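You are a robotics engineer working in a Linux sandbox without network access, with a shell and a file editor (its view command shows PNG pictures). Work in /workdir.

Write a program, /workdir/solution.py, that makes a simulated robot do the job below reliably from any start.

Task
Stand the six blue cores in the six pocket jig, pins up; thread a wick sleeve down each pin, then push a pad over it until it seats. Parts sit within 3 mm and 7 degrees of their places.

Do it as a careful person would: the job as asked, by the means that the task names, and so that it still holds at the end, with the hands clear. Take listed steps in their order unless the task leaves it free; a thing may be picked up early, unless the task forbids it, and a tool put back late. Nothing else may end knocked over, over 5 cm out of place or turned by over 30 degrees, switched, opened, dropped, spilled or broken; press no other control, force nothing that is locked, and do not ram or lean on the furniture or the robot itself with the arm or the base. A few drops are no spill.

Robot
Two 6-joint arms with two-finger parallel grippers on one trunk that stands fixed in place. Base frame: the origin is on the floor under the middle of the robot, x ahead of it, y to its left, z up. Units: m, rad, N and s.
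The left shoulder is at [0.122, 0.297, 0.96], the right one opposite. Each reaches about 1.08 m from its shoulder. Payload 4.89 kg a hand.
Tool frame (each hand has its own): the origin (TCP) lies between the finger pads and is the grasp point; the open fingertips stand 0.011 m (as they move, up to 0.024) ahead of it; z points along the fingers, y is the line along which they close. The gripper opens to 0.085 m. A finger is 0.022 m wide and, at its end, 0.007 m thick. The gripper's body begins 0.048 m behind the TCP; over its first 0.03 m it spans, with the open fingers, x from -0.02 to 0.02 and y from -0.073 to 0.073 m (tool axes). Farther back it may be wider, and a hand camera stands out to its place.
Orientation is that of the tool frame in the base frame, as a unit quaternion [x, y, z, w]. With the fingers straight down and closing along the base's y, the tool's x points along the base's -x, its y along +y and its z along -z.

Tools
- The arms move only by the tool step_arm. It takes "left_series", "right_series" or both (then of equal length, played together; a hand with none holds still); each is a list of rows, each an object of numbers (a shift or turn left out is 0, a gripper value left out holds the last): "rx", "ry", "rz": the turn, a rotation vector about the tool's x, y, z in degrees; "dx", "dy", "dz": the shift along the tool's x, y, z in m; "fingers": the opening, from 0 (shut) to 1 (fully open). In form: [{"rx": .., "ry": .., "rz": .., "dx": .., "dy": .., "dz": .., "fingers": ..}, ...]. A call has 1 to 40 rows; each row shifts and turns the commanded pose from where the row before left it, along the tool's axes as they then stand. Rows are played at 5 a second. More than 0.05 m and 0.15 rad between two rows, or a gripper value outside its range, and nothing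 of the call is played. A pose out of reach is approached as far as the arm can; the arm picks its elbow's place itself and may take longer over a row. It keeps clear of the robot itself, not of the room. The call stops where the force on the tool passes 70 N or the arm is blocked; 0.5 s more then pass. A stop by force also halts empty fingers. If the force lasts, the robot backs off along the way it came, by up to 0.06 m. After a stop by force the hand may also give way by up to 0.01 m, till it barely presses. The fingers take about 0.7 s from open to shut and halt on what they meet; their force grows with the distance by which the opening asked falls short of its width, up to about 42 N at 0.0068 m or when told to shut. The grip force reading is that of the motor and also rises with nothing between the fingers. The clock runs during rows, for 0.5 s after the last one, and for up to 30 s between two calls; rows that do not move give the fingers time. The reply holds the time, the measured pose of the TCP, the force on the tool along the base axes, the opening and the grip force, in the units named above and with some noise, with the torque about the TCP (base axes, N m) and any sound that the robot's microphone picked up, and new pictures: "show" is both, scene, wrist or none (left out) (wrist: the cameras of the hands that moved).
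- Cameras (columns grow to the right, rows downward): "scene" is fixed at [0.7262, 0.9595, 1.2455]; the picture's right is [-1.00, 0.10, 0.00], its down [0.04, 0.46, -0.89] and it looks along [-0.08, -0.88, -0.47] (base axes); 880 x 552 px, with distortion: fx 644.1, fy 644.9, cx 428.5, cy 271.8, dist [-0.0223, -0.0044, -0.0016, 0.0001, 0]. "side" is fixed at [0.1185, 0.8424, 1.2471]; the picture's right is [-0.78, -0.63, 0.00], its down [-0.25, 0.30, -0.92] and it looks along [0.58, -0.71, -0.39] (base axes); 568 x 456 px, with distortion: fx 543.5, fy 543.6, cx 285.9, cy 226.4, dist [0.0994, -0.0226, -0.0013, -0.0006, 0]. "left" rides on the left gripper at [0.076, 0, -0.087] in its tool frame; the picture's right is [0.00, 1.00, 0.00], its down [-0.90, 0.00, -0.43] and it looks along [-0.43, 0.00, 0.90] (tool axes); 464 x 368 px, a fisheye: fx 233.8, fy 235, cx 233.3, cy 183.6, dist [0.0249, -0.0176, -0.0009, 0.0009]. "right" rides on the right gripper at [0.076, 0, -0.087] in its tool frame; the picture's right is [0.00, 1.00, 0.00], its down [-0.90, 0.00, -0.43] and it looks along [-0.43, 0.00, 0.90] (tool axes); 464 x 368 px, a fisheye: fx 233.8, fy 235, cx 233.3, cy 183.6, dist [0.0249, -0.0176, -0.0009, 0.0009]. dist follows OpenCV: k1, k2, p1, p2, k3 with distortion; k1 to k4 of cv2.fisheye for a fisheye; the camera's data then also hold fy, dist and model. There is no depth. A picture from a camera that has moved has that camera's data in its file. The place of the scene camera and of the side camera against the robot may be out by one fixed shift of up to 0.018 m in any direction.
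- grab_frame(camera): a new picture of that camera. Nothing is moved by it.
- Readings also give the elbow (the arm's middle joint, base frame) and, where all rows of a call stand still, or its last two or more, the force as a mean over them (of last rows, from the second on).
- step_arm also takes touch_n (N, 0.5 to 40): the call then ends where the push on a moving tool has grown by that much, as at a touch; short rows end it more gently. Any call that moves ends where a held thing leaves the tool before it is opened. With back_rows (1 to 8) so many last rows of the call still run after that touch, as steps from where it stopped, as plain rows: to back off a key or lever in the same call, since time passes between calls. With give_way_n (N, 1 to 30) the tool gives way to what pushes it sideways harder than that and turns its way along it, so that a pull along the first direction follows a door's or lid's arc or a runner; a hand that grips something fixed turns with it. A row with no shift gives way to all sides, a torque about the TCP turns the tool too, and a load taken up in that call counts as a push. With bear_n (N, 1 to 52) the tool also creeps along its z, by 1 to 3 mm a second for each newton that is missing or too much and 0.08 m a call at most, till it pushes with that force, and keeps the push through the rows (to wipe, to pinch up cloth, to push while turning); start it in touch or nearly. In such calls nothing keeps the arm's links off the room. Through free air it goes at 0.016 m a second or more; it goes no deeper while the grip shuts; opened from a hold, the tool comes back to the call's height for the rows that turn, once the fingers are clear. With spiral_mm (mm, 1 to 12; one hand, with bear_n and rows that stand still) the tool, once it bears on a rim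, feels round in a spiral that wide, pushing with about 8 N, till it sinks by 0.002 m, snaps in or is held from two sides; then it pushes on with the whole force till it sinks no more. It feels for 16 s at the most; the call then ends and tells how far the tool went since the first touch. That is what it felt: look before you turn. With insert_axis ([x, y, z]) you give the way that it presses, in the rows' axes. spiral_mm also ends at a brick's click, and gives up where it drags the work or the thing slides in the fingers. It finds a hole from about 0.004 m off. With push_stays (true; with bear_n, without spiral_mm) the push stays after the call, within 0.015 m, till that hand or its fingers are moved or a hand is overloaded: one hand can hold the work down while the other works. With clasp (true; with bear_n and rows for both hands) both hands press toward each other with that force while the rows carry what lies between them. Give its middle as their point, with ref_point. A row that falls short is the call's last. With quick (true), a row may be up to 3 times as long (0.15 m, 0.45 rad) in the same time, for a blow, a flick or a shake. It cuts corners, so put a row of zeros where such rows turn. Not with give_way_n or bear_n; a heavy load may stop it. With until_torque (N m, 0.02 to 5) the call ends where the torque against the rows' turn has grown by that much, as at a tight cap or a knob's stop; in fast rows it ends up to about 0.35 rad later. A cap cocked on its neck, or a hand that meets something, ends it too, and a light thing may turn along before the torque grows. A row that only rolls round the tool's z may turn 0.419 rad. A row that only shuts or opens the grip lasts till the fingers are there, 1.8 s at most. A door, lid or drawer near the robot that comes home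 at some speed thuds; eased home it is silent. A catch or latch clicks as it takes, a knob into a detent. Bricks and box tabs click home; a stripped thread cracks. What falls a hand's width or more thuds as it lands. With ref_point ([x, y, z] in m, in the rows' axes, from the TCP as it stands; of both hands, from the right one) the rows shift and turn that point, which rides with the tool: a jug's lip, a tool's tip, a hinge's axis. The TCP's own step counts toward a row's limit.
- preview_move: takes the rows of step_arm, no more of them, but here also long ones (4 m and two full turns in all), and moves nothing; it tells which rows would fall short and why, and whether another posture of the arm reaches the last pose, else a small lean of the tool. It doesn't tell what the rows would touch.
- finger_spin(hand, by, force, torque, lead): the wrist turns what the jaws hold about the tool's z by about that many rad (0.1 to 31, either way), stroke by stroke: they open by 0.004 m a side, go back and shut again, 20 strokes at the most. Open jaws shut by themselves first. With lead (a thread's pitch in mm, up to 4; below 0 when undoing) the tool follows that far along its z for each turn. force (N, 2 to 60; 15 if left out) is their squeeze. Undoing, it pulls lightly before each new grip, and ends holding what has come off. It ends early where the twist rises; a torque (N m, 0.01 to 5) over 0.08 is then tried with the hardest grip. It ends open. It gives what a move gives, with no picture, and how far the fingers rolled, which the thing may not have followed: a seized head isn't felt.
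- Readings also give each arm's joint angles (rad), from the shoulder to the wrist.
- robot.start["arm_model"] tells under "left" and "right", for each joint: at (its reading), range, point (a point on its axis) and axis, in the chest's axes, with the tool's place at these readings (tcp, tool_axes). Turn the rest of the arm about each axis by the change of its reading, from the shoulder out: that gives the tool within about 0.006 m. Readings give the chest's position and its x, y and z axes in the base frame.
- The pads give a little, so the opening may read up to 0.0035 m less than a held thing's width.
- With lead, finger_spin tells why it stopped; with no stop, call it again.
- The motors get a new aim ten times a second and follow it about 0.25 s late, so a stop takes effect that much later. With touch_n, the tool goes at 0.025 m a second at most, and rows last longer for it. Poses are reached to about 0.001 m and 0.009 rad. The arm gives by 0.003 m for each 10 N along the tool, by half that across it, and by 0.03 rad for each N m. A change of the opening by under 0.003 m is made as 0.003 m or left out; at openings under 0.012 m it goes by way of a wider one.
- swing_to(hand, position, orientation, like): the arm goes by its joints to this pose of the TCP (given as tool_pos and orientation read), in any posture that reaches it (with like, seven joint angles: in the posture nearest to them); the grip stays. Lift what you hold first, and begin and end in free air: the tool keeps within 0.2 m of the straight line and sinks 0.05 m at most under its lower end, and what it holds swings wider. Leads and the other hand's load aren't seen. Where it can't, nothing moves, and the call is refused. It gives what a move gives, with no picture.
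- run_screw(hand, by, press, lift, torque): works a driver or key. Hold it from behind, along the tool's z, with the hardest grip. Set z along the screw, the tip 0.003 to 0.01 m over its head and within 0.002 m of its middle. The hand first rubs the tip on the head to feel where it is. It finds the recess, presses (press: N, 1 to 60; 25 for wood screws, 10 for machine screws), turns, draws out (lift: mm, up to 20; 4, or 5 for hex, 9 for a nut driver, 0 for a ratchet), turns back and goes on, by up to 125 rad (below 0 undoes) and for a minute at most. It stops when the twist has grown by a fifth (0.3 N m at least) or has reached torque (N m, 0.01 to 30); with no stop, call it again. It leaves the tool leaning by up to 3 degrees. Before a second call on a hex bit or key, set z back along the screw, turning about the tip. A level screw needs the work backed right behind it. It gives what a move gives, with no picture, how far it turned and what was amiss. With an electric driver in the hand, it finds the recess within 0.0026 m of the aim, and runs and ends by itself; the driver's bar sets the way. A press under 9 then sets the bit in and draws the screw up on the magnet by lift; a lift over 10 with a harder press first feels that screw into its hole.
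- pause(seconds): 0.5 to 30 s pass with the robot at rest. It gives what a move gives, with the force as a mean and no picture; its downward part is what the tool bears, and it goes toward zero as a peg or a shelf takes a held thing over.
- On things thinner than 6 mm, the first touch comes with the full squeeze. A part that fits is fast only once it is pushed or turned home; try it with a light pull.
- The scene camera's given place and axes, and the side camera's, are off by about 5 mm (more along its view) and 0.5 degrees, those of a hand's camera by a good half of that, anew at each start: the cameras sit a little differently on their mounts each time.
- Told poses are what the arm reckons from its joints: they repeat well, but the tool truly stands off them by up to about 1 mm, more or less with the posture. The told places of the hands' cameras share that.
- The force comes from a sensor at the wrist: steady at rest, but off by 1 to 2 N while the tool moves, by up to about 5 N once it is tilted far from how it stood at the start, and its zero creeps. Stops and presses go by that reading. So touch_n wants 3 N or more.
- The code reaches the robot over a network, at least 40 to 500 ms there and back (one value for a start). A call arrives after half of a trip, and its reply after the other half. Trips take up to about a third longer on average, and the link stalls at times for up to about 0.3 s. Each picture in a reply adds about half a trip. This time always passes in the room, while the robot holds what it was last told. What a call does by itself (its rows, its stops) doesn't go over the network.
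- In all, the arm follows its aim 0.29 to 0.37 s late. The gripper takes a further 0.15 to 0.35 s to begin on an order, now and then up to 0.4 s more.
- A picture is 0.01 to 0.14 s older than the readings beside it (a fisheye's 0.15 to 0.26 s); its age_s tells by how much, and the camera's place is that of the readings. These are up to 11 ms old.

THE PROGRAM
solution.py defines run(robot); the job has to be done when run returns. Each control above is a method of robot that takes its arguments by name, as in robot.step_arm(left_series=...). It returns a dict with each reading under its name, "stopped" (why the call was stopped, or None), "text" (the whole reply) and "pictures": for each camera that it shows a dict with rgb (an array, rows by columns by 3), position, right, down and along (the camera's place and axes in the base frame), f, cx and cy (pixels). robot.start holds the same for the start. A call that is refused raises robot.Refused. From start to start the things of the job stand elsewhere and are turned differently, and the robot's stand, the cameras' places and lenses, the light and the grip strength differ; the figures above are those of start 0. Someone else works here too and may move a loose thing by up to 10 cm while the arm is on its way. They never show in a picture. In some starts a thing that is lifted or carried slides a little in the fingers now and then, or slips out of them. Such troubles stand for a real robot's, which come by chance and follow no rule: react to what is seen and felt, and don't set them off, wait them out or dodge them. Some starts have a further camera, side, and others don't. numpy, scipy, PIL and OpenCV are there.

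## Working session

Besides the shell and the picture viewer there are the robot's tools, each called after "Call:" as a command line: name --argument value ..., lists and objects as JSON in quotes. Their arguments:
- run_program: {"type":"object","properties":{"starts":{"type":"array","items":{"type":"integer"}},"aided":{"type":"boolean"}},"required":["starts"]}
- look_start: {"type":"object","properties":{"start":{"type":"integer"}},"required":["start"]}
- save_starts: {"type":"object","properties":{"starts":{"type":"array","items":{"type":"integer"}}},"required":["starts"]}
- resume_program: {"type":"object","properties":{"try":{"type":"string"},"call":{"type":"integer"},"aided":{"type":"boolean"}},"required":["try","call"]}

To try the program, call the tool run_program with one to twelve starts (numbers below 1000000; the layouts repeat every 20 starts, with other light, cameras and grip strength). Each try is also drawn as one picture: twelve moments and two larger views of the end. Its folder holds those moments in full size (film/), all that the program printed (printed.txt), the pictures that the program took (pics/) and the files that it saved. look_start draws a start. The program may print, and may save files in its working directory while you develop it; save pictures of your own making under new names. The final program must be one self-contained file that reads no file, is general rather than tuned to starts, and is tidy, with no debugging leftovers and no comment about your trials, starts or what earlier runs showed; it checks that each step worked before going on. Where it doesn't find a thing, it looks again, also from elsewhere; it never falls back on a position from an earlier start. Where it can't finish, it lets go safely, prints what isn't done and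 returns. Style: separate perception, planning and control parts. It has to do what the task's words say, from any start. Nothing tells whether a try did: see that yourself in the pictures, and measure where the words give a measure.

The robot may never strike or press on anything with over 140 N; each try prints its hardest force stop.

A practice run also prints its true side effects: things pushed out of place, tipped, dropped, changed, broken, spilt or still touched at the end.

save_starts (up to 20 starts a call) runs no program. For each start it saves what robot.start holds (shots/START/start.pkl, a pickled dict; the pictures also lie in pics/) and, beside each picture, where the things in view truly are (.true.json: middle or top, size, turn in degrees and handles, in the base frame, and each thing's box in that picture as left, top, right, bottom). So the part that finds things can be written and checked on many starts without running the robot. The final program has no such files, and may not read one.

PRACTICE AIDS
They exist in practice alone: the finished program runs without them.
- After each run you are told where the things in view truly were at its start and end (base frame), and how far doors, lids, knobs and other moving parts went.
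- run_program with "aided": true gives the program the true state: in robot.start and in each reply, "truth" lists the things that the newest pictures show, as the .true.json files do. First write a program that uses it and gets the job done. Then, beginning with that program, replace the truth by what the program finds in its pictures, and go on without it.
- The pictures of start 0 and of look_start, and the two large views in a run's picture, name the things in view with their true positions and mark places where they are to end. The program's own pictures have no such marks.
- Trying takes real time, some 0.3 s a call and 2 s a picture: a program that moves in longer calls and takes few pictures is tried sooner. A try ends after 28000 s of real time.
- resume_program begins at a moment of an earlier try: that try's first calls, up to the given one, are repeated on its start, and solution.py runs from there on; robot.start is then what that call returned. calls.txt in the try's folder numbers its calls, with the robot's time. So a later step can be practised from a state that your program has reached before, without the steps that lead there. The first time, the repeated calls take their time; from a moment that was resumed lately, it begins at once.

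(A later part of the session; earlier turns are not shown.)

```bash
cd /workdir; cat src/30_kin.py src/31_hand.py src/32_world.py
```

```text
# ======================================================================================
# Planning
# ======================================================================================

class Kinematics:
    """Closed-form model of one arm, in the posture that it has at the start."""

    JOINTS = [0, 1, 3, 4, 5, 6]

    def __init__(self, start, hand):
        model = start["arm_model"][hand]
        chest = make_pose(start["chest position"], np.array(start["chest axes"]).T)
        self.at = np.array(model["at"])[self.JOINTS]
        self.limits = np.array(model["range"])[self.JOINTS]
        self.points = apply(chest, np.array(model["point"])[self.JOINTS])
        self.axes = unit(np.array(model["axis"])[self.JOINTS] @ chest[:3, :3].T)
        rotation = Rotation.from_matrix(np.array(model["tool_axes"]).T).as_matrix()
        self.tool = chest @ make_pose(model["tcp"], rotation)
        tcp, along = self.tool[:3, 3], self.tool[:3, 2]
        self.hand_length = (tcp - self.points[4]) @ along
        wrist = tcp - self.hand_length * along
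        self.side_offset = (wrist - self.points[0]) @ self.axes[1]
        self.wrist_offset = (wrist - self.points[3]) @ np.cross(along, self.axes[1])
        self.links = [self._in_plane(self.points[i + 1] - self.points[i]) for i in (1, 2)]

    def _in_plane(self, v):
        return v - (v @ self.axes[1]) * self.axes[1]

    def chain(self, joints):
        """The motion of each link from its place at the start."""
        motion, motions = np.eye(4), []
        for angle, point, axis in zip(joints - self.at, self.points, self.axes):
            rotation = turn(axis * angle)
            motion = motion @ make_pose(point - rotation @ point, rotation)
            motions.append(motion)
        return motions

    def skeleton(self, joints):
        """Shoulder, elbow and the wrist's corner points."""
        motions = self.chain(joints)
        wrist = self.tool[:3, 3] - self.hand_length * self.tool[:3, 2]
        points = [apply(motions[i], self.points[i]) for i in (1, 2, 3, 4)]
        return np.array(points + [apply(motions[4], wrist)])

    def solve(self, pose):
        """Joint angles for a tool pose, whatever their limits; None if out of reach."""
        base, normal = self.points[0], self.axes[1]
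        wrist = pose[:3, 3] - self.hand_length * pose[:3, 2]
        radius = np.hypot(*(wrist - base)[:2])
        if radius < 2 * abs(self.side_offset):
            return None
        azimuth = signed_angle(np.cross(normal, Z), wrist - base, Z)
        azimuth -= np.arcsin(self.side_offset / radius)
        back = turn(-Z * azimuth)
        rotation, wrist = back @ pose[:3, :3], base + back @ (wrist - base)
        offset = unit(np.cross(rotation[:, 2], normal))
        span = self._in_plane(wrist - self.wrist_offset * offset - self.points[1])
        upper, lower = np.linalg.norm(self.links, axis=1)
        cosine = (span @ span - upper ** 2 - lower ** 2) / (2 * upper * lower)
        if abs(cosine) >= 1:
            return None
        elbow = np.arccos(cosine) - signed_angle(*self.links, normal)
        shoulder = signed_angle(self.links[0] + turn(normal * elbow) @ self.links[1], span, normal)
        pitch = signed_angle(np.cross(self.tool[:3, 2], normal), offset, normal)
        rotation = turn(-normal * pitch) @ rotation
        lean = signed_angle(self.tool[:3, 2], rotation[:, 2], self.axes[4])
        rotation = turn(-self.axes[4] * lean) @ rotation
        roll = signed_angle(self.tool[:3, 0], rotation[:, 0], self.axes[5])
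        wrist_pitch = (pitch - shoulder - elbow) * (self.axes[3] @ normal)
        joints = self.at + [azimuth * self.axes[0, 2], shoulder, elbow, wrist_pitch, lean, roll]
        middle = self.limits.mean(axis=1)
        return middle + (joints - middle + np.pi) % (2 * np.pi) - np.pi

    def reach(self, pose, reserve=1.0):
        """Joint angles for a pose that lies within the arm's limits with some reserve, else None."""
        joints = self.solve(pose)
        if joints is None:
            return None
        low = self.limits[:, 0] + reserve * np.array([0.08, 0.08, 0.3, 0.08, 0.08, 0.08])
        high = self.limits[:, 1] - reserve * 0.08
        regular = abs(np.sin(joints[4])) > 0.25 + 0.1 * reserve
        return joints if regular and (joints > low).all() and (joints < high).all() else None

    def forward(self, joints):
        return self.chain(joints)[-1] @ self.tool

HOUSING_BOXES = 4
FINGER_WIDTH = 0.022


def fingertip(opening):
    """How far the fingertips stand ahead of the TCP."""
    return -0.028 + 0.91 * np.sqrt(0.05715 ** 2 - (opening / 2 - 0.0047) ** 2)


def hand_boxes(opening):
    """The gripper as boxes in the tool frame: fingers, links, palm, then the housings."""
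    half, tip = opening / 2, fingertip(opening)
    boxes = []
    for side in (-1, 1):
        for x, inner, outer, back, front in (
                (0.011, half, half + 0.007, tip - 0.007, tip),
                (0.011, half, half + 0.0135, tip - 0.040, tip - 0.007),
                (0.014, half, half + 0.034, tip - 0.055, tip - 0.040),
                (0.019, min(half, 0.012), max(0.055, half + 0.033), -0.055, tip - 0.055),
                (0.019, 0.0, max(0.067, half + 0.030), -0.095, -0.055)):
            y = sorted((side * inner, side * outer))
            boxes.append(((-x, y[0], back), (x, y[1], front)))
    boxes.append(((-0.02, -0.025, -0.095), (0.02, 0.025, -0.048)))
    boxes.append(((-0.034, -0.034, -0.242), (0.034, 0.034, -0.097)))
    boxes.append(((-0.055, -0.017, -0.120), (-0.028, 0.017, -0.083)))
    boxes.append(((0.062, -0.017, -0.114), (0.096, 0.017, -0.083)))
    return np.array(boxes)


def box_points(low, high, step):
    """Points on the surface of a box."""
    ticks = [np.linspace(a, b, 1 + max(1, int(np.ceil((b - a) / step)))) for a, b in zip(low, high)]
    points = np.stack(np.meshgrid(*ticks, indexing="ij"), -1).reshape(-1, 3)
    return points[((points == low) | (points == high)).any(axis=1)]


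class Obstacles:
    """A set of boxes, each given as a frame with its low and high corner in that frame."""

    def __init__(self, boxes):
        self.axes = np.array([frame[:3, :3] for frame, _, _ in boxes])
        self.middles = np.array([apply(frame, np.add(low, high) / 2) for frame, low, high in boxes])
        self.halves = np.array([np.subtract(high, low) / 2 for _, low, high in boxes])

    def distances(self, points, which=slice(None)):
        """Signed distances, one row a box and one column a point."""
        beyond = np.abs((points - self.middles[which, None]) @ self.axes[which]) - self.halves[which, None]
        return np.linalg.norm(np.maximum(beyond, 0), axis=-1) + np.minimum(beyond.max(axis=-1), 0)


class Body:
    """One arm with its gripper at an opening, and the part that it carries."""

    STEPS = [0.003, 0.004, 0.007, 0.009, 0.012] * 2 + [0.012, 0.016, 0.008, 0.008]
    MARGINS = [0.0, 0.0, 0.002, 0.003, 0.004] * 2 + [0.002, 0.007, 0.005, 0.005]
    LINK_RADII = np.array([0.06] * 6 + [0.066] * 3 + [0.055] * 2)

    def __init__(self, kinematics, opening, load=None, reserve=1.0):
        self.kinematics, self.reserve = kinematics, reserve
        self.clouds = [box_points(*box, step) for box, step in zip(hand_boxes(opening), self.STEPS)]
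        if load is not None:
            self.clouds += [apply(load.pose, box_points(box.low, box.high, 0.005)) for box in load.kind.bulk]
        self.margins = np.pad(self.MARGINS, (0, len(self.clouds) - len(self.MARGINS)))
        self.middles = np.array([cloud.mean(axis=0) for cloud in self.clouds])
        self.radii = np.array([np.linalg.norm(cloud - cloud.mean(axis=0), axis=1).max() for cloud in self.clouds])

    def clearance(self, pose, obstacles, enough=0.03):
        """The least room left at this pose, up to 'enough'; -1 where the pose is out of reach."""
        joints = self.kinematics.reach(pose, self.reserve)
        if joints is None:
            return -1.0
        _, elbow, *wrist = self.kinematics.skeleton(joints)
        links = np.vstack([np.linspace(elbow, wrist[0], 7)[:-1], wrist, np.add(wrist[:-1], wrist[1:]) / 2])
        room = min(enough, (obstacles.distances(links) - self.LINK_RADII).min())
        bounds = obstacles.distances(apply(pose, self.middles)) - self.radii - self.margins
        for index in np.argsort(bounds.min(axis=0)):
            near = np.flatnonzero(bounds[:, index] < room)
            if len(near) == 0:
                break
            room = min(room, obstacles.distances(apply(pose, self.clouds[index]), near).min() - self.margins[index])
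        return room

    def passes(self, poses, obstacles, room):
        return all(self.clearance(pose, obstacles, room) >= room for pose in poses)


def pose_gap(first, last):
    """Distance and angle between two poses."""
    angle = np.linalg.norm(turn_vector(first[:3, :3].T @ last[:3, :3]))
    return np.linalg.norm(last[:3, 3] - first[:3, 3]), angle


def straight(first, last, step, turn_step=0.14):
    """Poses from the first (left out) to the last by the shortest shift and turn."""
    distance, angle = pose_gap(first, last)
    count = max(1, int(np.ceil(max(distance / step, angle / turn_step))))
    swing = turn_vector(first[:3, :3].T @ last[:3, :3])
    return [make_pose(first[:3, 3] + share * (last - first)[:3, 3], first[:3, :3] @ turn(share * swing))
            for share in np.arange(1, count + 1) / count]


def sweep(kinematics, first, last):
    """Poses, one a row, that take the tool across free air with all joints turning evenly."""
    ends, count = [kinematics.solve(pose) for pose in (first, last)], 2
    while True:
        poses = [kinematics.forward(joints) for joints in np.linspace(*ends, count + 1)]
        excess = (np.array([pose_gap(a, b) for a, b in zip(poses, poses[1:])]) / [0.042, 0.135]).max()
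        if excess <= 1:
            return poses[1:-1] + [last]
        count = max(count + 1, int(np.ceil(count * excess)))


def exits(body, pose, obstacles):
    """Poses that a straight move up, and perhaps towards the shoulder, reaches without less room; with their cost."""
    room = np.clip(body.clearance(pose, obstacles) - MM, -0.02, 0.01)
    inward = unit((body.kinematics.points[0] - pose[:3, 3]) * [1, 1, 0])
    found = []
    for rise, pull in itertools.product((0.0, 0.02, 0.045, 0.075, 0.11, 0.15, 0.2), (0.0, 0.05, 0.12)):
        end = shifted(pose, rise * Z + pull * inward)
        if body.passes(straight(pose, end, 0.012)[::-1], obstacles, room):
            found.append((rise + 1.5 * pull, end, body.clearance(end, obstacles)))
    return found


def plan_path(body, start, goal, obstacles):
    """A low and clear way from start to goal, one pose a row: up, across and down. None if there is none."""
    pairs = sorted(itertools.product(exits(body, start, obstacles), exits(body, goal, obstacles)),
                   key=lambda pair: pair[0][0] + pair[1][0])
    for room, ((up, first, first_room), (down, last, last_room)) in itertools.product((0.011, 0.005), pairs):
        if min(first_room, last_room) < room:
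            continue
        across = sweep(body.kinematics, first, last)
        halves = [make_pose((a + b)[:3, 3] / 2, a[:3, :3]) for a, b in zip([first] + across, across)]
        if body.passes(across, obstacles, room) and body.passes(halves, obstacles, room / 2):
            before = straight(start, first, 0.025) + [first] * 2 if up else []
            after = [last] * 2 + straight(last, goal, 0.025) if down else []
            return before + across + after
    return None


def look_poses(mount, target, distances, angles, lead):
    """Tool poses (yaw and tilt in degrees) that show the target by the slope 'lead' over the picture's middle."""
    line = unit(mount.nominal[:3, 2] - lead * mount.nominal[:3, 1])
    for distance, (yaw, tilt) in itertools.product(distances, angles):
        pose = tool_pose(0, yaw, tilt)
        yield shifted(pose, target - apply(pose, mount.nominal[:3, 3] + distance * line))
```

```bash
cd /workdir; cat src/34_plan.py
```

```text
class World:
    """What is known of the bench: the jig, the holders, the loose parts and what stands in the pockets."""

    def __init__(self):
        self.jig = None
        self.loose, self.holders = [], {}
        self.stacks = [[] for _ in range(POCKETS)]

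    @property
    def bench(self):
        """The jig's frame, down on the bench."""
        return shifted(self.jig, -POCKET_HEIGHT * Z)

    def pocket(self, index):
        return self.jig @ make_pose(pocket_offsets()[index] * X)

    def placed(self, kind, index):
        return Part(kind, shifted(self.pocket(index), kind.seat * Z))

    def parts(self, kind):
        """The loose parts of one kind, the nearest to the jig first, so that none is carried over the others."""
        parts = (part for part in self.loose if part.kind is kind)
        return sorted(parts, key=lambda part: np.linalg.norm(part.middle - self.jig[:3, 3]))

    def wanted(self, kind):
        """How many parts of this kind are not in place yet."""
        return sum(len(stack) <= LAYERS.index(kind) for stack in self.stacks)

    def waiting(self, kind):
        """The pockets in which a part of this kind comes next."""
        return [index for index, stack in enumerate(self.stacks) if len(stack) == LAYERS.index(kind)]

    def furniture(self):
        return [(self.bench, (xs[0], ys[0], -0.1), (xs[1], ys[1], top)) for xs, ys, top in FURNITURE.values()]

    def seated(self):
        return [box for stack in self.stacks for part in stack for box in part.boxes]

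    def fixtures(self):
        xs, ys = BENCH_TOP
        boxes = [(self.bench, (xs[0], ys[0], -0.1), (xs[1], ys[1], 0)), *self.furniture()]
        for part in [Part(POCKET, self.pocket(index)) for index in range(POCKETS)] + list(self.holders.values()):
            boxes += part.boxes
        return boxes

    def obstacles(self, without=(), filled=False):
        """All that the arms keep off but for some parts; 'filled' foresees a jig with everything in it."""
        stacks = [[self.placed(kind, index) for kind in LAYERS] for index in range(POCKETS)] if filled else self.stacks
        parts = [part for part in itertools.chain(self.loose, *stacks) if part not in without]
        return Obstacles([(np.eye(4), *TRUNK), *self.fixtures(), *(box for part in parts for box in part.boxes)])

    def transit_obstacles(self):
        """What the arms keep off on their ways: all that is known, and the layer in which unseen parts may lie."""
        if self.jig is None:
            return Obstacles([(np.eye(4), *TRUNK), (np.eye(4), *UNSEEN_BENCH)])
        xs, ys = BENCH_TOP
        boxes = [(self.bench, (xs[0], ys[0], -0.1), (xs[1], ys[1], LOOSE_LAYER)), *self.fixtures(), *self.seated()]
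        return Obstacles([(np.eye(4), *TRUNK), *boxes, *(box for part in self.loose for box in part.boxes)])

    def floor_under(self, point):
        """Height of what a thing lying there rests on."""
        tops = [self.bench[2, 3]]
        for frame, low, high in self.fixtures():
            local = apply(inverse(frame), point)[:2]
            if (local > low[:2]).all() and (local < high[:2]).all():
                tops.append(frame[2, 3] + high[2])
        return max(tops)


HOVER, RETREAT = 40 * MM, 45 * MM
RELEASE_OPENING = {CORE: 35 * MM, SLEEVE: 16 * MM, PAD: 35 * MM}
ENTRY_HEIGHT = {CORE: 14 * MM, SLEEVE: 74 * MM, PAD: 72 * MM}      # of a part's foot over the rim, before it goes down
HALF_TURN = make_pose(0, turn(Z * np.pi))
SKEWS = np.radians(sorted(itertools.product((0, 10, -10), [0], (0, 10, -10, 20, -20)), key=np.linalg.norm))


@dataclass
class Grasp:
    """A way to take a loose part: with which hand, where the tool stands in the part's frame, how wide it opens.

    In a tight place the tool may come askew, by a turn about its own axes; the closing jaws then square the part.
    """
    hand: str
    part: Part
    tool: np.ndarray
    width: float
    opening: float
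    skew: tuple = (0.0, 0.0, 0.0)

    @property
    def pose(self):
        pivot = apply(inverse(self.tool), self.part.kind.length / 2 * Z)
        return self.part.pose @ self.tool @ make_pose(pivot, turn(self.skew)) @ make_pose(-pivot)


@dataclass
class Transfer:
    """A grasp, the part's pose in the hand, and where it is let go: in a pocket, or on the bench if that is None."""
    grasp: Grasp
    held: np.ndarray
    goal: np.ndarray
    pocket: int = None


def slanted_tool(degrees, camera_high, width, height, depth=None):
    """The tool in a part's frame: it comes from the +y side, at that angle to the part's axis.

    The fingertips stand at that height (mm) on the axis, or with their corners that deep beyond it.
    Once the part stands, the camera is over the tool's axis or under it.
    """
    sine, cosine = np.sin(np.radians(degrees)), np.cos(np.radians(degrees))
    tips = np.array([0, 0 if depth is None else 11 * abs(cosine) - depth, height]) * MM
    along = -cosine * Z - sine * Y
    across = (sine * Z - cosine * Y) * (1 if camera_high else -1)
    return make_pose(tips - fingertip(width) * along, np.column_stack([across, np.cross(along, across), along]))


def body_grip(part, degrees, camera_high):
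    """A slanted tool that holds the part low, yet clear of what it lies on and of a core's flange."""
    sine, cosine = np.sin(np.radians(degrees)), np.cos(np.radians(degrees))
    if part.kind is CORE:
        height, depth = min(20, 36 - 11.55 * cosine / sine - 11 * sine), 5.5
    elif part.kind is PAD:
        height, depth = 15 - 9 * cosine, 7.0
    else:
        height, depth = 11 + 8 * sine if part.upright else 11 - 5 * cosine, 2.0
    return slanted_tool(degrees, camera_high, part.kind.width, height, None if part.upright else depth)


def upward_roll(pose):
    """The turn about a lying part's axis that would point its +y up."""
    return signed_angle(pose[:3, 1], Z, pose[:3, 2])


def grip_frames(part):
    """Frames, in the part's own, that serve as well: +y up if it lies, +z up if it stands."""
    ends = [np.eye(4)]
    if part.kind is not CORE:
        ends.append(make_pose(part.kind.length * Z, turn(Y * np.pi)))
    if part.kind is SLEEVE:
        first = signed_angle(part.pose[:3, 1], -X if part.upright else Z, part.pose[:3, 2])
        rolls = np.radians((0, 20, -20, 45, -45, 90, -90) if part.upright else [0])
        frames = [make_pose(0, turn(Z * (first + roll))) @ end for roll in rolls for end in ends]
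    else:
        frames = [side @ end for side in (np.eye(4), HALF_TURN) for end in ends]
    return [frame for frame in frames if (part.pose @ frame)[2, 2 if part.upright else 1] > 0]


def seating_grips(part):
    """Grips from which a part can be put in its place, the best first: the frame gripped, and the tool in it."""
    leans = (45, 50, 40, 55, 35)
    if part.upright and part.kind is not CORE:
        leans = (0, 10, 20) if part.kind is SLEEVE else (30, 40, 20, 10)
    cameras = (False,) if part.upright and part.kind is SLEEVE else (False, True)
    for lean, camera_high, frame in itertools.product(leans, cameras, grip_frames(part)):
        yield frame, body_grip(part, lean, camera_high)


def shifting_grips(part):
    """Grips that only serve to lay a part elsewhere, the steepest first: the tool in the part's frame, and the width."""
    crosswise = make_pose(PAD.length / 2 * Z, turn(Y * np.pi / 2)) @ make_pose(-PAD.length / 2 * Z)
    ways = [(np.eye(4), part.kind.width)]
    if part.kind is PAD and not part.upright:
        ways.append((crosswise, PAD.length))
    leans = (90, 80, 100, 70, 110, 60, 120, 50, 130, 42, 138)
    if part.upright:
        leans = (35, 45) if part.kind is CORE else (0, 15, 30)
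    rises, asides = {CORE: ((0, 2), [0]), SLEEVE: ([0], [0]), PAD: ((0, 2.5, 5), (0, 5, -5))}[part.kind]
    frame, (up, along) = grip_frames(part)[0], (Z, 0 * Y) if part.upright else (Y, Z)
    for rise, aside, lean, (way, width), camera_high in itertools.product(rises, asides, leans, ways, (False, True)):
        yield frame @ way @ shifted(body_grip(part, lean, camera_high), (rise * up + aside * along) * MM), width
    if part.kind is CORE and not part.upright:      # the pin gives a hold however the core is rolled or hemmed in
        for swing, height, lean, camera_high in itertools.product((0, 20, -20), (59, 70), (90, 75, 105, 60, 120), (False, True)):
            roll = make_pose(0, turn(Z * (upward_roll(part.pose) + np.radians(swing))))
            yield roll @ slanted_tool(lean, camera_high, PIN_WIDTH, height, 5), PIN_WIDTH


def layings(part, spot):
    """Ways to set a part down on a spot, each as it is let go and as it then settles.

    One that lies rolled over need only be turned back half way: it then falls flat by itself.
    """
    kind, frame = part.kind, grip_frames(part)[0]
    pitch, roll = (0, 0) if part.upright else (FLAT_ATTITUDES[kind][0][0], -upward_roll(part.pose @ frame))
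    for yaw, left in itertools.product((-90, -60, -120, -30, -150, 90, 60, 120, 30, 150, 0, 180),
                                       (0, 0.55 * roll) if abs(roll) > 0.3 else [0]):
        flat = turn(Z * np.radians(yaw)) @ turn(X * np.radians(pitch))
        yield [Part(kind, resting_pose(kind, rotation, kind.length / 2 * Z, spot, spot[2]) @ inverse(frame))
               for rotation in (flat @ turn(Z * left), flat)]


def release_height(kind, tool):
    """Height of a part's foot over the pocket's rim at which a tool, standing so in its frame, lets go."""
    if kind is not CORE:
        return kind.seat + 3.2 * MM
    lowest_corner = apply(tool, fingertip(kind.width) * Z)[2] - FINGER_WIDTH / 2 * abs(tool[2, 0])
    return -min(7 * MM, lowest_corner - 2.5 * MM)


class Planner:
    """Chooses hands, grips and poses that the arms can reach without touching anything."""

    # The gap at each open finger and the least room round the hand, from ample to tight.
    MARGINS = np.array([(5, 1.8), (3.5, 1.2), (2.5, 0.4)]) * MM

    def __init__(self, world, kinematics):
        self.world, self.kinematics = world, kinematics
        self.failed, self.bodies = [], {}

    def body(self, hand, opening):
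        key = hand, round(opening / MM)
        if key not in self.bodies:
            self.bodies[key] = Body(self.kinematics[hand], opening)
        return self.bodies[key]

    def hands_for(self, point):
        """The hands, that on the point's side first."""
        return HANDS if point[1] > 0.02 else HANDS[::-1]

    def has_failed(self, pose):
        gaps = (pose_gap(pose, other) for other in self.failed)
        return any(distance < 8 * MM and angle < 0.06 for distance, angle in gaps)

    def can_grasp(self, grasp, obstacles, room):
        poses = [shifted(grasp.pose, height * Z) for height in (0, HOVER, 0.3 * HOVER)]
        return self.body(grasp.hand, grasp.opening).passes(poses, obstacles, room) and not self.has_failed(grasp.pose)

    def seat_for(self, hand, kind, tool, pockets, obstacles):
        """A pocket and the pose in it for a frame held with the tool standing so in it; None if there is none."""
        body, height = self.body(hand, RELEASE_OPENING[kind]), release_height(kind, tool)
        yaws = (0, 20, -20, 45, -45) if kind is SLEEVE else (0,)
        for yaw, index in itertools.product(yaws, pockets):
            goal = self.world.pocket(index) @ make_pose(height * Z, turn(Z * np.radians(yaw)))
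            pose = goal @ tool
            poses = [pose, shifted(pose, (ENTRY_HEIGHT[kind] - height) * Z), shifted(pose, -RETREAT * pose[:3, 2])]
            if body.passes(poses, obstacles, 0.5 * MM) and not self.has_failed(pose):
                return index, goal
        return None

    def seating(self, part, pockets, obstacles):
        """A transfer that puts the part in its place, in the farthest of the pockets that will do; or None."""
        pockets = sorted(pockets, key=lambda index: -np.linalg.norm(self.world.pocket(index)[:3, 3] - part.middle))
        options, seats = list(itertools.product(self.MARGINS, self.hands_for(part.middle), seating_grips(part))), {}
        # A pad creeps in its light hold, which only a camera over it sees; the others show best from under the tool.
        options.sort(key=lambda option: (option[-1][1][2, 0] > 0) != (part.kind is PAD))
        for (gap, room), hand, (frame, tool) in options:
            grasp, key = Grasp(hand, part, frame @ tool, part.kind.width, part.kind.width + 2 * gap), (hand, tool.tobytes())
            if seats.get(key, True) and self.can_grasp(grasp, obstacles, room):
                seats[key] = self.seat_for(hand, part.kind, tool, pockets, obstacles)
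                if seats[key]:
                    index, goal = seats[key]
                    side = inverse(frame) if part.kind is CORE else np.eye(4)
                    return Transfer(grasp, inverse(tool) @ side, goal @ side, index)
        return None

    def free_spots(self, near, obstacles):
        """Places on the bench before the jig with room all round, the nearest first."""
        spots = apply(self.world.bench, grid(np.array([-0.05, 0.11, 0]), X, Y, 0.4, 0.06, 0.02).reshape(-1, 3))
        room = obstacles.distances(spots + 5 * MM * Z)
        room = np.where((obstacles.middles[:, 2] + obstacles.halves[:, 2] > spots[0, 2] + MM)[:, None], room, 1).min(axis=0)
        chosen = []
        for index in np.argsort(np.linalg.norm(spots - near, axis=1) - 4 * np.minimum(room, 0.07)):
            if room[index] > 0.035 and all(np.linalg.norm(spots[index] - spot) > 0.05 for spot in chosen):
                chosen.append(spots[index])
        return chosen

    def shifting(self, part, pockets):
        """A transfer that lays the part where, and turned so that, it can be seated in one of the pockets; or None."""
        kind, obstacles, others = part.kind, self.world.obstacles(), self.world.obstacles([part])
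        grips = list(shifting_grips(part))
        for skew, (gap, room) in itertools.product(SKEWS if kind is PAD else SKEWS[:1], self.MARGINS):
            spread = 2 * gap + np.tan(np.abs(skew)) @ [FINGER_WIDTH / 2, 0, FINGER_WIDTH]
            grasps = [Grasp(hand, part, tool, width, width + spread, skew)
                      for hand in self.hands_for(part.middle) for tool, width in grips]
            grasps = [grasp for grasp in grasps if self.can_grasp(grasp, obstacles, room)]
            for spot in self.free_spots(part.middle, others) if grasps else ():
                for laid, settled in layings(part, spot):
                    grasp = next((grasp for grasp in grasps
                                  if self.can_grasp(replace(grasp, part=laid, skew=SKEWS[0]), others, room)), None)
                    if grasp and self.seating(settled, pockets, self.world.obstacles([part], filled=kind is PAD)):
                        return Transfer(grasp, inverse(grasp.tool), laid.pose)
        return None

    def next_transfer(self, kind):
        """The next move for parts of this kind: one into its place if any allows it, else one to a better spot."""
        parts, pockets, obstacles = self.world.parts(kind), self.world.waiting(kind), self.world.obstacles()
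        transfers = itertools.chain((self.seating(part, pockets, obstacles) for part in parts),
                                    (self.shifting(part, pockets) for part in parts))
        return next(filter(None, transfers), None)

    def hemmed_in(self, pad):
        """Whether a pad lies so that no hand could take it to its place once the jig is filled."""
        return self.seating(pad, range(POCKETS), self.world.obstacles(self.world.parts(PAD), filled=True)) is None

    def over_pocket(self, index, height, opening, yaw_sets, hands):
        """A hand and its poses, with the fingertips round a pocket's pin at that height, for one of the sets of yaws."""
        pocket, obstacles = self.world.pocket(index), self.world.obstacles(sum(self.world.stacks, []))
        facing = pocket[:3, :3] @ turn(-Z * np.pi / 2)
        for tilt, hand, yaws in itertools.product((0, -8, -16), hands, yaw_sets):
            turns = [facing @ turn(Y * np.radians(tilt)) @ tool_pose(0, yaw)[:3, :3] for yaw in yaws]
            poses = [make_pose(apply(pocket, height * Z) - fingertip(opening) * axes[:, 2], axes) for axes in turns]
            ends = [shifted(pose, rise * Z) for pose in poses for rise in (-10 * MM, HOVER)]
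            if self.body(hand, opening).passes(ends, obstacles, MM):
                return hand, poses
        return None

    def viewpoints(self, hand, opening, poses):
        """Those of the poses that the hand can take with room to spare."""
        body, obstacles = self.body(hand, opening), self.world.transit_obstacles()
        return (pose for pose in poses if body.clearance(pose, obstacles, 0.012) >= 0.012)
```

```bash
cd /workdir; cat src/50_arm.py src/60_scout.py
```

```text
# ======================================================================================
# Control
# ======================================================================================

class Trouble(Exception):
    """A step did not go as planned."""


class Surprise(Trouble):
    """The bench is not as it was thought to be, at least about this spot."""

    def __init__(self, message, spot=None):
        super().__init__(message)
        self.spot = spot


class NoWay(Trouble):
    """No clear path leads to a pose."""


class Slip(Trouble):
    """The robot stopped because what it held seemed to leave the fingers."""


class Link:
    """The robot and its latest readings."""

    def __init__(self, robot):
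        self.robot, self.readings = robot, dict(robot.start)

    def step(self, **arguments):
        try:
            reply = self.robot.step_arm(**arguments)
        except self.robot.Refused as refusal:
            raise Trouble(f"the robot refused a move: {refusal}") from refusal
        self.readings.update(reply)
        trace_call(arguments, reply)
        return reply


def row_between(before, after):
    step = inverse(before) @ after
    values = np.round([*step[:3, 3], *np.degrees(turn_vector(step[:3, :3]))], 6)
    return dict(zip(("dx", "dy", "dz", "rx", "ry", "rz"), map(float, values)))


class Arm:
    """One arm: its readings, its camera, its motions and the part that it holds."""

    FULL_OPENING = 0.085
    ROWS_A_CALL = 40

    def __init__(self, link, name):
        self.link, self.name, self.load = link, name, None
        self.kinematics = Kinematics(link.readings, name)
        told = View(link.readings["pictures"][name], Mount(np.eye(4)), self.opening).told
        self.mount = Mount(inverse(self.pose) @ told)

    def reading(self, key):
        return self.link.readings[f"{self.name}_{key}"]

    @property
    def pose(self):
        return make_pose(self.reading("tool_pos"), Rotation.from_quat(self.reading("orientation")).as_matrix())

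    @property
    def opening(self):
        return max(0.0, self.reading("width"))

    def play(self, poses, opening=None, still=0, look=False, **options):
        """Run through the poses, one a row, and return why the robot stopped early, if it did.

        The fingers close on the way, but open only on arrival.
        """
        opens_at = None if opening is None else 0 if opening < self.opening else len(poses)
        poses = poses + [poses[-1] if poses else self.pose] * still
        for end in reversed(range(len(poses), 0, -self.ROWS_A_CALL)):
            first = max(0, end - self.ROWS_A_CALL)
            rows = list(map(row_between, [self.pose] + poses[first:end], poses[first:end]))
            if opens_at in range(first, end):
                rows[opens_at - first]["fingers"] = float(np.clip(opening / self.FULL_OPENING, 0, 1))
            if look and end == len(poses):
                options["show"] = "wrist"
            reply = self.link.step(**{f"{self.name}_series": rows}, **options)
            if reply["stopped"] or "out of reach" in reply["text"]:
                return reply["stopped"] or "out of reach"
        return None

    def follow(self, poses, **options):
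        """Run through the poses and make sure that the last one is reached."""
        goal = poses[-1] if poses else self.pose
        for _ in range(2):
            stopped = self.play(poses, **options)
            if stopped and "left the tool" in stopped:
                raise Slip(f"the {self.name} hand lost its hold")
            if stopped:
                raise Surprise(f"the {self.name} arm stopped: {stopped}")
            distance, angle = pose_gap(self.pose, goal)
            if distance < 6 * MM and angle < 0.04:
                return
            trace("  short", distance * 1000, angle)
            poses = straight(self.pose, goal, 0.01)
        raise Trouble(f"the {self.name} arm fell short by {distance / MM:.0f} mm")

    def shift(self, shift, **options):
        self.follow(straight(self.pose, shifted(self.pose, shift), 0.015), **options)

    def lower(self, goal, force, step=4 * MM):
        """Line up over the goal and come down on it until the tool meets that force; returns the height left."""
        over = shifted(goal, (self.pose - goal)[2, 3] * Z)
        self.play(straight(self.pose, over, step, 0.03) + [over] + straight(over, goal, step), touch_n=force)
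        return (self.pose - goal)[2, 3]

    def grip(self, opening):
        """Drive the fingers to an opening and return the one that they reach."""
        for _ in range(2):
            if not self.play([], opening=opening, still=1):
                break
        return self.opening

    def view(self):
        """The picture that came with the latest reply."""
        trace_view(self)
        return View(self.link.readings["pictures"][self.name], self.mount, self.opening)

    def look(self):
        self.play([], still=1, look=True)
        return self.view()


class Mover:
    """Takes either hand to a pose along a clear path, with the other hand out of the way."""

    PARKED = {"left": tool_pose([0.45, 0.62, 1.05]), "right": tool_pose([0.45, -0.62, 1.05])}

    def __init__(self, robot, world):
        link = Link(robot)
        self.arms = {hand: Arm(link, hand) for hand in HANDS}
        self.world, self.active = world, HANDS[0]

    @property
    def hands(self):
        """Both hands, the one at work first."""
        return sorted(HANDS, key=lambda hand: hand != self.active)

    def path(self, hand, goal, opening=None):
        arm = self.arms[hand]
        body = Body(arm.kinematics, min(arm.opening, arm.opening if opening is None else opening), arm.load, reserve=0.3)
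        path = plan_path(body, arm.pose, goal, self.world.transit_obstacles())
        if path is None:
            raise NoWay(f"the {hand} arm has no clear way")
        return path

    def park(self, hand):
        if pose_gap(self.arms[hand].pose, self.PARKED[hand])[0] > 0.02:
            self.arms[hand].follow(self.path(hand, self.PARKED[hand]))

    def go(self, hand, goal, opening=None, look=False):
        """Take a hand to a pose; with 'look', return the picture from there."""
        path, arm = self.path(hand, goal, opening), self.arms[hand]
        self.park(next(other for other in HANDS if other != hand))
        self.active = hand
        arm.follow(path, opening=opening, still=2 if look else 1, look=look)
        return arm.view() if look else None


class Scout:
    """Takes the hand cameras to where they see well, and keeps the world up to date from their pictures."""

    # Ways to look, each a list of alternatives: the tool's yaw and tilt in degrees.
    ABOVE, SLANTED = [(0, 10), (0, 0), (0, -10), (0, -20)], [(0, -32)]
    FROM_RIGHT, FROM_LEFT = ([(70 * side, 0), (70 * side, -10), (55 * side, -10), (40 * side, -15)] for side in (1, -1))
    ROUND = [[(yaw, -15), (yaw, 0), (0.7 * yaw, -15), (0.7 * yaw, -30), (0.4 * yaw, -30)] for yaw in (70, 0, -70)]
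    STATIONS = {"left": (-0.03, 0.15, 0.33), "right": (-0.2, -0.38, -0.54)}      # along the jig's row

    def __init__(self, world, planner, mover):
        self.world, self.planner, self.mover = world, planner, mover
        self.surveys = 0

    def look_at(self, point, distances, angles, lead, hands=None):
        """A picture of the point from the first of these viewpoints that a hand can get to, or None."""
        for hand in hands or self.mover.hands:
            arm = self.mover.arms[hand]
            poses = look_poses(arm.mount, point, distances, angles, lead)
            for pose in itertools.islice(self.planner.viewpoints(hand, arm.opening, poses), 3):
                with suppress(NoWay):
                    return self.mover.go(hand, pose, look=True)
        return None

    def look_round(self, point, distances, hands=None):
        views = (self.look_at(point, distances, angles, 0.2, hands) for angles in self.ROUND)
        return [view for view in views if view]

    def scan(self, hand, angles):
        """Pictures of one hand's side of the bench."""
        spots = (apply(self.world.bench, [along, 0.04, 0]) for along in self.STATIONS[hand])
        views = (self.look_at(spot, (0.27, 0.3, 0.33, 0.36), angles, 0.08, [hand]) for spot in spots)
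        return [view for view in views if view]

    def orient(self):
        """Find the jig, calibrate both cameras on it and take stock of the bench."""
        trace_tag("first")
        self.world.jig = None
        places = ((0.66, 0.22), (0.66, 0.0), (0.66, 0.4), (0.54, 0.1), (0.78, 0.1))
        sightings = (find_jig(self.mover.go("left", tool_pose([x, y, 1.02], 0, -20), look=True)) for x, y in places)
        self.world.jig = next((jig for jig in sightings if jig is not None), None)
        if self.world.jig is None:
            raise Trouble("the jig is nowhere to be seen")
        views, jigs = [], []
        for hand, along in (("left", 0.0), ("right", -0.06)):
            trace_tag("cal")
            middle = apply(self.world.jig, along * X)
            seen = [self.look_at(middle, (0.18, 0.2, 0.23, 0.26, 0.3), angles, 0.08, [hand])
                    for angles in (self.FROM_RIGHT, self.ABOVE, self.SLANTED, self.FROM_LEFT)]
            seen = [view for view in seen if view]
            jigs.append(calibrate(seen, self.world.jig) if len(seen) > 1 else None)
            if jigs[-1] is None:
                raise Trouble(f"the {hand} camera could not make out the jig")
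            self.world.jig = jigs[-1]
            trace_tag("scan")
            views += seen + self.scan(hand, self.ABOVE)
        mean = np.mean(jigs, axis=0)
        self.world.jig = jig_pose(mean[:3, 3], np.arctan2(mean[1, 0], mean[0, 0]))
        self.take_stock(views)

    def survey(self, spot=None):
        """Look over the whole bench again, each time from elsewhere, and closely about a spot."""
        views, angles = [], (self.ABOVE, self.FROM_RIGHT, self.FROM_LEFT)[self.surveys % 3]
        self.surveys += 1
        trace_tag("search")
        if spot is not None:
            views += self.look_round(np.array([*spot[:2], self.world.bench[2, 3]]), (0.2, 0.23, 0.27))
        for hand in self.mover.hands:
            views += self.scan(hand, angles + self.ABOVE)
        self.take_stock(views)

    def take_stock(self, views):
        world = self.world
        high, low = (Overhead(views, world.jig, world.furniture() + world.seated(), height) for height in (14 * MM, 4 * MM))
        for kind, sign in ((RACK, 1), (TRAY, -1)):
            holder = high.find_holder(views, kind, sign)
            if holder:
                world.holders[kind] = holder
        world.loose = find_racked(views, world.holders[RACK]) if RACK in world.holders else []
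        for kind, overheads in ((CORE, [high]), (PAD, [high]), (SLEEVE, [high, low])):
            lacking = max(0, world.wanted(kind) - len(world.parts(kind)))
            found = find_loose(kind, overheads, views, world.floor_under, world.loose) if lacking else []
            if len(found) > lacking:
                found = list(itertools.islice(filter(self.inspect, found[:lacking + 6]), lacking))
            world.loose += found
        for part in world.loose:
            trace("stock", part.kind.name, apply(inverse(world.bench), part.middle) * 1000)

    def inspect(self, part, hands=None):
        """Measure a loose part and its neighbours from close by; returns whether it is there."""
        trace_tag("inspect", part.kind.name)
        views = self.look_round(part.middle, (0.15, 0.17, 0.2, 0.24), hands or self.planner.hands_for(part.middle))
        for other in {part, *(other for other in self.world.loose if np.linalg.norm(other.middle - part.middle) < 0.065)}:
            near = best_views(views, other.middle)
            if other is part or (len(near) == len(self.ROUND) and not other.inspected):
                pose, support = fit_closely(other, near, self.world.floor_under(other.middle)) if near else (None, 0)
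                trace("  inspect", other.kind.name, other is part, len(near), support, pose is not None and truth_off(other.kind, pose), TRACE.get("fit"))
                if support > (FAINT_FIT if other.kind is SLEEVE else CLEAR_FIT):
                    other.pose, other.inspected = pose, True
        return part.inspected

    def confirm(self, part, view):
        """Whether a picture from over a part shows it where it was; if so, its place is refined."""
        pose, support = recheck(part, view)
        trace("  confirm", support, (pose - part.pose)[:3, 3] * 1000, truth_off(part.kind, pose))
        part.inspected = support > FAINT_FIT and np.linalg.norm(Part(part.kind, pose).middle - part.middle) < 3.3 * MM
        if part.inspected:
            part.pose = pose
        return part.inspected

    def pocket_shift(self, view, index):
        """By how much a pocket, or the pin in it, is off its believed place in this very picture."""
        layers, believed = [len(stack) for stack in self.world.stacks], self.world.pocket(index)
        jig, support = locate_jig(view, self.world.jig, layers)
        pocket = jig @ inverse(self.world.jig) @ believed
        trace("  jig", support, (pocket - believed)[:3, 3] * 1000)
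        if layers[index]:
            pocket, support = locate_pin(view, pocket, layers[index])
            trace("  pin", support, (pocket - believed)[:3, 3] * 1000)
        return (pocket - believed)[:3, 3]

    def find_seated(self, kind, index):
        """The part of this kind that stands in a pocket, as seen from the front; None if there is none."""
        trace_tag("seated", kind.name, index)
        pocket, views, part = self.world.pocket(index), [], None
        for yaw in (0, 35, -35):
            view = self.look_at(apply(pocket, 30 * MM * Z), (0.12, 0.15, 0.18), [(yaw, -48), (yaw, -40), (yaw, -30)], 0.3)
            if view is None:
                continue
            views.append(view)
            if kind is SLEEVE:
                evidence, even, sure = np.mean([sleeve_share(view, pocket) for view in views]), 0.5, 0.65
                pose = self.world.placed(kind, index).pose
            else:
                (pose, evidence), even, sure = fit_seated(kind, views, pocket), 0.36, 0.4
            trace("  seated", kind.name, index, evidence, (pose - self.world.placed(kind, index).pose)[:3, 3] * 1000, truth_off(kind, pose))
            part = Part(kind, pose) if evidence > even else None
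            if evidence > sure:
                break
        if not views:
            raise Trouble(f"pocket {index + 1} cannot be seen")
        return part

    def pad_yaw(self, index, pad):
        """By how much the pad on a pin is turned against its pocket; None if that cannot be made out."""
        trace_tag("yaw", index)
        pocket = self.world.pocket(index)
        for yaw in (0, 40):
            view = self.look_at(apply(pad.pose, PAD.length * Z), (0.14, 0.16, 0.19), [(yaw, -20), (yaw, -10), (yaw, -30)], 0.25)
            angle = pad_yaw(view, pocket, (pad.pose - pocket)[2, 3]) if view else None
            trace("  yaw", angle and np.degrees(angle), truth_off(PAD, pad.pose))
            if angle is not None:
                return angle
        return None
```

```bash
cd /workdir; cat src/62_handler.py; cat dev/exp_job.py dev/exp_drop.py dev/build.py
```

```text
class Handler:
    """Takes parts, carries them and puts them down or in place, and checks each of these steps."""

    NUDGES = np.array([(0, 0, 0), (0, 0, 0), (0, 1.5, 0), (0, -1.5, 0), (1.5, 0, 0), (-1.5, 0, 0)]) * MM
    ENTERED = {CORE: -2 * MM, SLEEVE: 52 * MM, PAD: 56.5 * MM}      # a foot below this height has found its way in
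    THREADED = 54 * MM
    FELT = 0.35        # N of grip force

    def __init__(self, world, planner, mover, scout):
        self.world, self.planner, self.mover, self.scout = world, planner, mover, scout

    def transfer(self, transfer):
        """Carry out a transfer. If that fails with the part in the hand, the part is laid down again."""
        grasp, arm = transfer.grasp, self.mover.arms[transfer.grasp.hand]
        kind = grasp.part.kind
        trace("transfer", kind.name, grasp.hand, transfer.pocket, apply(inverse(self.world.bench), grasp.part.middle) * 1000, "tool z", grasp.pose[:3, 2], "x", grasp.pose[:3, 0], grasp.width * 1000, grasp.opening * 1000, np.degrees(grasp.skew))
        try:
            self.take(arm, transfer)
            if transfer.pocket is None:
                self.lay(arm, transfer.goal, grasp.opening)
            else:
                self.seat(arm, transfer)
        except Trouble:
            if arm.load:
                self.planner.failed.append(grasp.pose)
                self.put_back(arm, transfer)
            raise
        if transfer.pocket is not None:
            self.settle(kind, transfer.pocket)

    def take(self, arm, transfer):
        grasp, part = transfer.grasp, transfer.grasp.part
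        trace_tag("hover", part.kind.name)
        if not self.scout.confirm(part, self.mover.go(arm.name, shifted(grasp.pose, HOVER * Z), grasp.opening, look=True)):
            self.planner.failed.append(grasp.pose)
            raise Trouble(f"a {part.kind.name} seems to have moved")
        left = arm.lower(grasp.pose, 6, 3 * MM)
        trace("  down", (arm.pose - grasp.pose)[:3, 3] * 1000)
        if left > 3 * MM or not self.close_on(arm, grasp):
            self.planner.failed.append(grasp.pose)
            part.inspected = False
            arm.grip(grasp.opening)
            arm.shift((HOVER - left) * Z)
            raise Trouble(f"the fingers did not get a good hold of a {part.kind.name}")
        self.world.loose.remove(part)
        arm.load = Part(part.kind, shifted(transfer.held, (grasp.pose - arm.pose)[:3, 3] @ arm.pose[:3, :3] * [1, 0, 1]))
        trace_tag("lifted", part.kind.name)
        over = shifted(arm.pose, HOVER * Z)
        if arm.play(straight(arm.pose, over, 0.012)):
            self.check_hold(arm)
            arm.follow(straight(arm.pose, over, 0.012))
        if part.kind is PAD:
            self.check_hold(arm)

    def close_on(self, arm, grasp):
        """Shut the fingers on a part. A pad is held so lightly that its bore stays round."""
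        if grasp.part.kind is not PAD:
            return abs(arm.grip(0.0) - grasp.width + 0.4 * MM) < 1.4 * MM
        asked = aim = grasp.width - 2 * MM
        highest = 3 * MM if any(grasp.skew) else 1.2 * MM
        for _ in range(3):
            miss = arm.grip(asked) - aim
            trace("  pad width", asked * 1000, arm.opening * 1000)
            if -1.7 * MM < miss < highest:
                return True
            asked -= 0.7 * miss
            arm.grip(grasp.opening)
        return False

    def check_hold(self, arm, view=None):
        """Measure how the part sits in the fingers and return whether it showed well; raises if it is gone."""
        load = arm.load
        if arm.opening > PIN_WIDTH / 3:
            pose, support = measure_held(view or arm.look(), load)
            trace("  held", TRACE["held"], (pose - load.pose)[:3, 3] * 1000, arm.opening * 1000, truth_off(load.kind, arm.pose @ pose))
            if support > FAINT_FIT:
                load.pose = pose
            if support > CLEAR_FIT or load.kind is not PAD or self.feels_pad(arm):
                return support > FAINT_FIT
        arm.load = None
        raise Surprise(f"a {load.kind.name} has slipped out of the {arm.name} hand", arm.pose[:3, 3])

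    def feels_pad(self, arm):
        """Whether a pad bears on the fingers, at least once they have closed a little more."""
        if arm.reading("gripper_force") < self.FELT:
            arm.grip(PAD.width - 6 * MM)
            trace("  squeeze", arm.opening * 1000, arm.reading("gripper_force"))
        return arm.reading("gripper_force") > self.FELT

    def carry(self, arm, pose):
        """Bring the held part to a pose and return a picture from there, in which its hold has been checked."""
        for _ in range(4):
            try:
                view = self.mover.go(arm.name, pose @ inverse(arm.load.pose), look=True)
            except Slip:
                self.check_hold(arm)
            else:
                self.check_hold(arm, view)
                return view
        raise Trouble(f"the {arm.load.kind.name} does not stay still in the fingers")

    def lay(self, arm, goal, opening):
        trace_tag("lay", arm.load.kind.name)
        self.carry(arm, shifted(goal, HOVER * Z))
        left = arm.lower(goal @ inverse(arm.load.pose), 4, 3 * MM)
        trace("  laid", left * 1000)
        if left > 8 * MM:
            raise Trouble(f"the {arm.load.kind.name} met something on its way down")
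        self.let_go(arm, opening)

    def let_go(self, arm, opening):
        self.world.loose.append(Part(arm.load.kind, arm.pose @ arm.load.pose))
        arm.grip(opening)
        arm.load = None
        arm.shift(HOVER * Z)

    def put_back(self, arm, transfer):
        """Lay the held part where it came from, or else on a free spot, or else on what is under it."""
        grasp = transfer.grasp
        origin = grasp.part.pose @ grasp.tool @ transfer.held
        spots = self.planner.free_spots(grasp.part.middle, self.world.obstacles())[:2]
        floor = np.array([*grasp.part.middle[:2], self.world.floor_under(grasp.part.middle)])
        for goal in [origin] + [shifted(origin, spot - floor) for spot in spots]:
            try:
                return self.lay(arm, goal, grasp.opening)
            except Trouble:
                if not arm.load:
                    raise
        arm.lower(shifted(arm.pose, (self.world.bench - arm.pose)[2, 3] * Z), 4)
        self.let_go(arm, grasp.opening)

    def seat(self, arm, transfer):
        """Put the held part in its pocket or over its pin, and draw the hand back.

        A part that slips out right over its place may well have fallen into it, so that counts as letting go.
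        """
        kind, index = arm.load.kind, transfer.pocket
        try:
            self.guide_in(arm, transfer)
        except Surprise:
            if arm.load or pose_gap(arm.pose @ transfer.held, transfer.goal)[0] > 0.06:
                raise
        arm.grip(RELEASE_OPENING[kind])
        arm.load = None
        self.world.stacks[index].append(self.world.placed(kind, index))
        arm.shift(-RETREAT * arm.pose[:3, 2])

    def guide_in(self, arm, transfer):
        """Line the held part up by sight and lower it; where it meets an edge, lift it and try a little aside."""
        kind, index = arm.load.kind, transfer.pocket
        pocket = self.world.pocket(index)
        entry = shifted(transfer.goal, (ENTRY_HEIGHT[kind] - (transfer.goal - pocket)[2, 3]) * Z)
        for nudge in self.NUDGES:
            trace_tag("entry", kind.name, index)
            view = self.carry(arm, entry)
            shift = self.scout.pocket_shift(view.behind(arm.load), index) + pocket[:3, :3] @ nudge
            if self.insert(arm, shifted(transfer.goal, shift), pocket[2, 3] + shift[2]):
                return
        raise Trouble(f"a {kind.name} did not go into pocket {index + 1}")

    def insert(self, arm, goal, rim):
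        """Lower the held part towards its goal; returns whether it has found its way in."""
        load = arm.load
        if load.kind is PAD:
            trace_tag("threaded")
            arm.lower(shifted(goal, (rim + self.THREADED - goal[2, 3]) * Z) @ inverse(load.pose), 3, 3 * MM)
            if not self.check_hold(arm) or (arm.pose @ load.pose)[2, 3] - rim > self.ENTERED[PAD]:
                return False
        arm.lower(goal @ inverse(load.pose), 8 if load.kind is CORE else 3, 3 * MM)
        trace("  insert", (arm.pose @ load.pose - goal)[:3, 3] * 1000, arm.reading("ft_force"), arm.opening * 1000)
        return (arm.pose @ load.pose)[2, 3] - rim < self.ENTERED[load.kind]

    def settle(self, kind, index, pressed=False):
        """Make sure that the top part of a pocket sits in its place; square it and push it home as needed."""
        stack, seat, squared = self.world.stacks[index], self.world.placed(kind, index), pressed
        for _ in range(5):
            if kind is PAD:
                stack[-1] = Part(kind, shifted(seat.pose, PAD.length * Z))
            part = self.scout.find_seated(kind, index)
            if part is None:
                stack.pop()
                raise Surprise(f"the {kind.name} is missing from pocket {index + 1}", seat.middle)
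            height = (part.pose - seat.pose)[2, 3]
            stack[-1] = Part(kind, shifted(seat.pose, height * Z))
            yaw = self.scout.pad_yaw(index, part) if kind is PAD else 0.0
            if yaw is None or abs(yaw) > np.radians(6.5 if squared else 3) or (kind is PAD and height > 6 * MM):
                self.square(index, height, yaw)
                pressed, squared = False, True
            elif (height < 1.8 * MM and (pressed or kind is not PAD)) or self.press(kind, index):
                stack[-1] = replace(seat, inspected=True)
                return
        raise Trouble(f"the {kind.name} in pocket {index + 1} does not sit right")

    def square(self, index, height, yaw):
        """Take a pad on its pin lightly by its flats, turn it square and bring it down to its seat."""
        opening = 36 * MM if yaw is None or height > 6 * MM else 26 * MM
        yaw_sets = [(side + np.degrees(yaw or 0.0), side) for side in (90, -90)]
        tips = PAD.seat + height + PAD.length - 12 * MM
        way = self.planner.over_pocket(index, tips, opening, yaw_sets, self.mover.hands)
        if way is None:
            raise Trouble(f"no hand reaches the pad in pocket {index + 1}")
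        hand, (turned, square) = way
        arm, lean = self.mover.arms[hand], np.arccos(-square[2, 2])
        self.mover.go(hand, shifted(turned, HOVER * Z), opening)
        left = arm.lower(turned, 4)
        if left < 6 * MM:
            arm.grip(16.5 * MM * np.cos(lean) + 12 * MM * np.sin(lean))
            trace("  square", left * 1000, np.degrees(lean), arm.opening * 1000)
            arm.play(straight(arm.pose, square, 0.01, 0.08))
            if height > 6 * MM:
                arm.lower(shifted(square, (3 * MM - height) * Z), 4, 2 * MM)
            arm.grip(26 * MM)
        arm.follow(straight(arm.pose, shifted(arm.pose, ((turned - arm.pose)[2, 3] + HOVER) * Z), 0.015))

    def press(self, kind, index):
        """Push a core or pad home with the fingertips on either side of the pin; returns whether it stopped at its seat."""
        opening, top = 8 * MM, kind.seat + (PAD.length if kind is PAD else FLANGE.high[2])
        way = self.planner.over_pocket(index, top, opening, [(0,), (180,)], self.mover.hands)
        if way is None:
            raise Trouble(f"no hand reaches pocket {index + 1}")
        hand, (home,) = way
        arm, pin_top = self.mover.arms[hand], CORE.seat + CORE.length
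        home = shifted(home, FINGER_WIDTH / 2.6 * abs(home[2, 0]) * Z)
        over = shifted(home, (pin_top - top + 15 * MM) * Z)
        self.mover.go(hand, over, opening)
        arm.lower(shifted(home, 5 * MM * Z), 5)
        arm.lower(shifted(home, -18 * MM * Z), 16 if kind is PAD else 8, MM)
        left = (arm.pose - home)[2, 3]
        trace("  press", left * 1000, arm.reading("ft_force"), arm.opening * 1000)
        arm.follow(straight(arm.pose, over, 0.012))
        return abs(left) < 2.5 * MM
def run(robot):
    import pickle, traceback, time
    TRACE['file'] = open('trace.txt', 'w')
    job = Job(robot)
    step = job.mover.arms['left'].link.step
    def snap():
        W = job.world
        return dict(jig=W.jig, loose=[(p.kind.name, p.pose, p.inspected) for p in W.loose], holders=[(p.kind.name, p.pose) for p in W.holders.values()],
                    stacks=[[(p.kind.name, p.pose, p.inspected) for p in s] for s in W.stacks], load={h: a.load and (a.load.kind.name, a.load.pose.copy()) for h, a in job.mover.arms.items()}, active=job.mover.active)
    states = {}
    def logged(**k):
        states[TRACE['count']] = snap()
        return step(**k)
    job.mover.arms['left'].link.step = logged
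    try:
        job.run()
    except Exception:
        trace('CRASH', traceback.format_exc())
        print(traceback.format_exc()[-600:])
    finally:
        trace('END cpu', time.process_time(), 'pictures', len(TRACE['views']))
        pickle.dump(dict(views=TRACE['views'], states=states, start={k: v for k, v in robot.start.items() if k != 'truth'},
                         cal={h: (a.mount.nominal, a.mount.correction, job.world.jig) for h, a in job.mover.arms.items()}), open('log.pkl', 'wb'))
_run_job = None
def inject(job, robot):
    """Practice only: open the fingers on some carries, to try the recovery."""
    seed = int(abs(robot.start['left_tool_pos'][0] * 1e4) + robot.start['pictures']['left']['f'] * 1000)
    rng = np.random.default_rng(seed)
    plan = {k: set(rng.choice(6, n, replace=False).tolist()) for k, n in ((CORE, 1), (SLEEVE, 2), (PAD, 1))}
    count = {k: 0 for k in LAYERS}
    carry = job.handler.carry
    seat = job.handler.seat
    def seat2(arm, transfer):
        kind = arm.load.kind
        n = count[kind]; count[kind] += 1
        if n in plan[kind]:
            pocket = job.world.pocket(transfer.pocket)
            entry = shifted(transfer.goal, (ENTRY_HEIGHT[kind] - (transfer.goal - pocket)[2, 3]) * Z)
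            path = job.mover.path(arm.name, entry @ inverse(arm.load.pose))
            share = rng.choice([0.0, 0.1, 0.2, 0.3, 0.45])
            part = path[:int(share * len(path))]
            if part:
                job.mover.park(next(o for o in HANDS if o != arm.name))
                arm.play(part, still=1)
            was = 0.0 if kind is not PAD else 0.030
            trace('INJECT', kind.name, share, apply(inverse(job.world.bench), apply(arm.pose @ arm.load.pose, kind.length / 2 * Z)) * 1000)
            arm.grip(kind.width + 0.008)
            arm.grip(was)
        return seat(arm, transfer)
    job.handler.seat = seat2
import glob,sys
parts=sorted(glob.glob('/workdir/src/*.py'))
txt=''.join(open(p).read() for p in parts)
import re
open('/workdir/dev/lib.py','w').write(txt)
if len(sys.argv)>1:
    txt+='\n\n'+open(sys.argv[1]).read()
open('/workdir/solution.py','w').write(txt)
```

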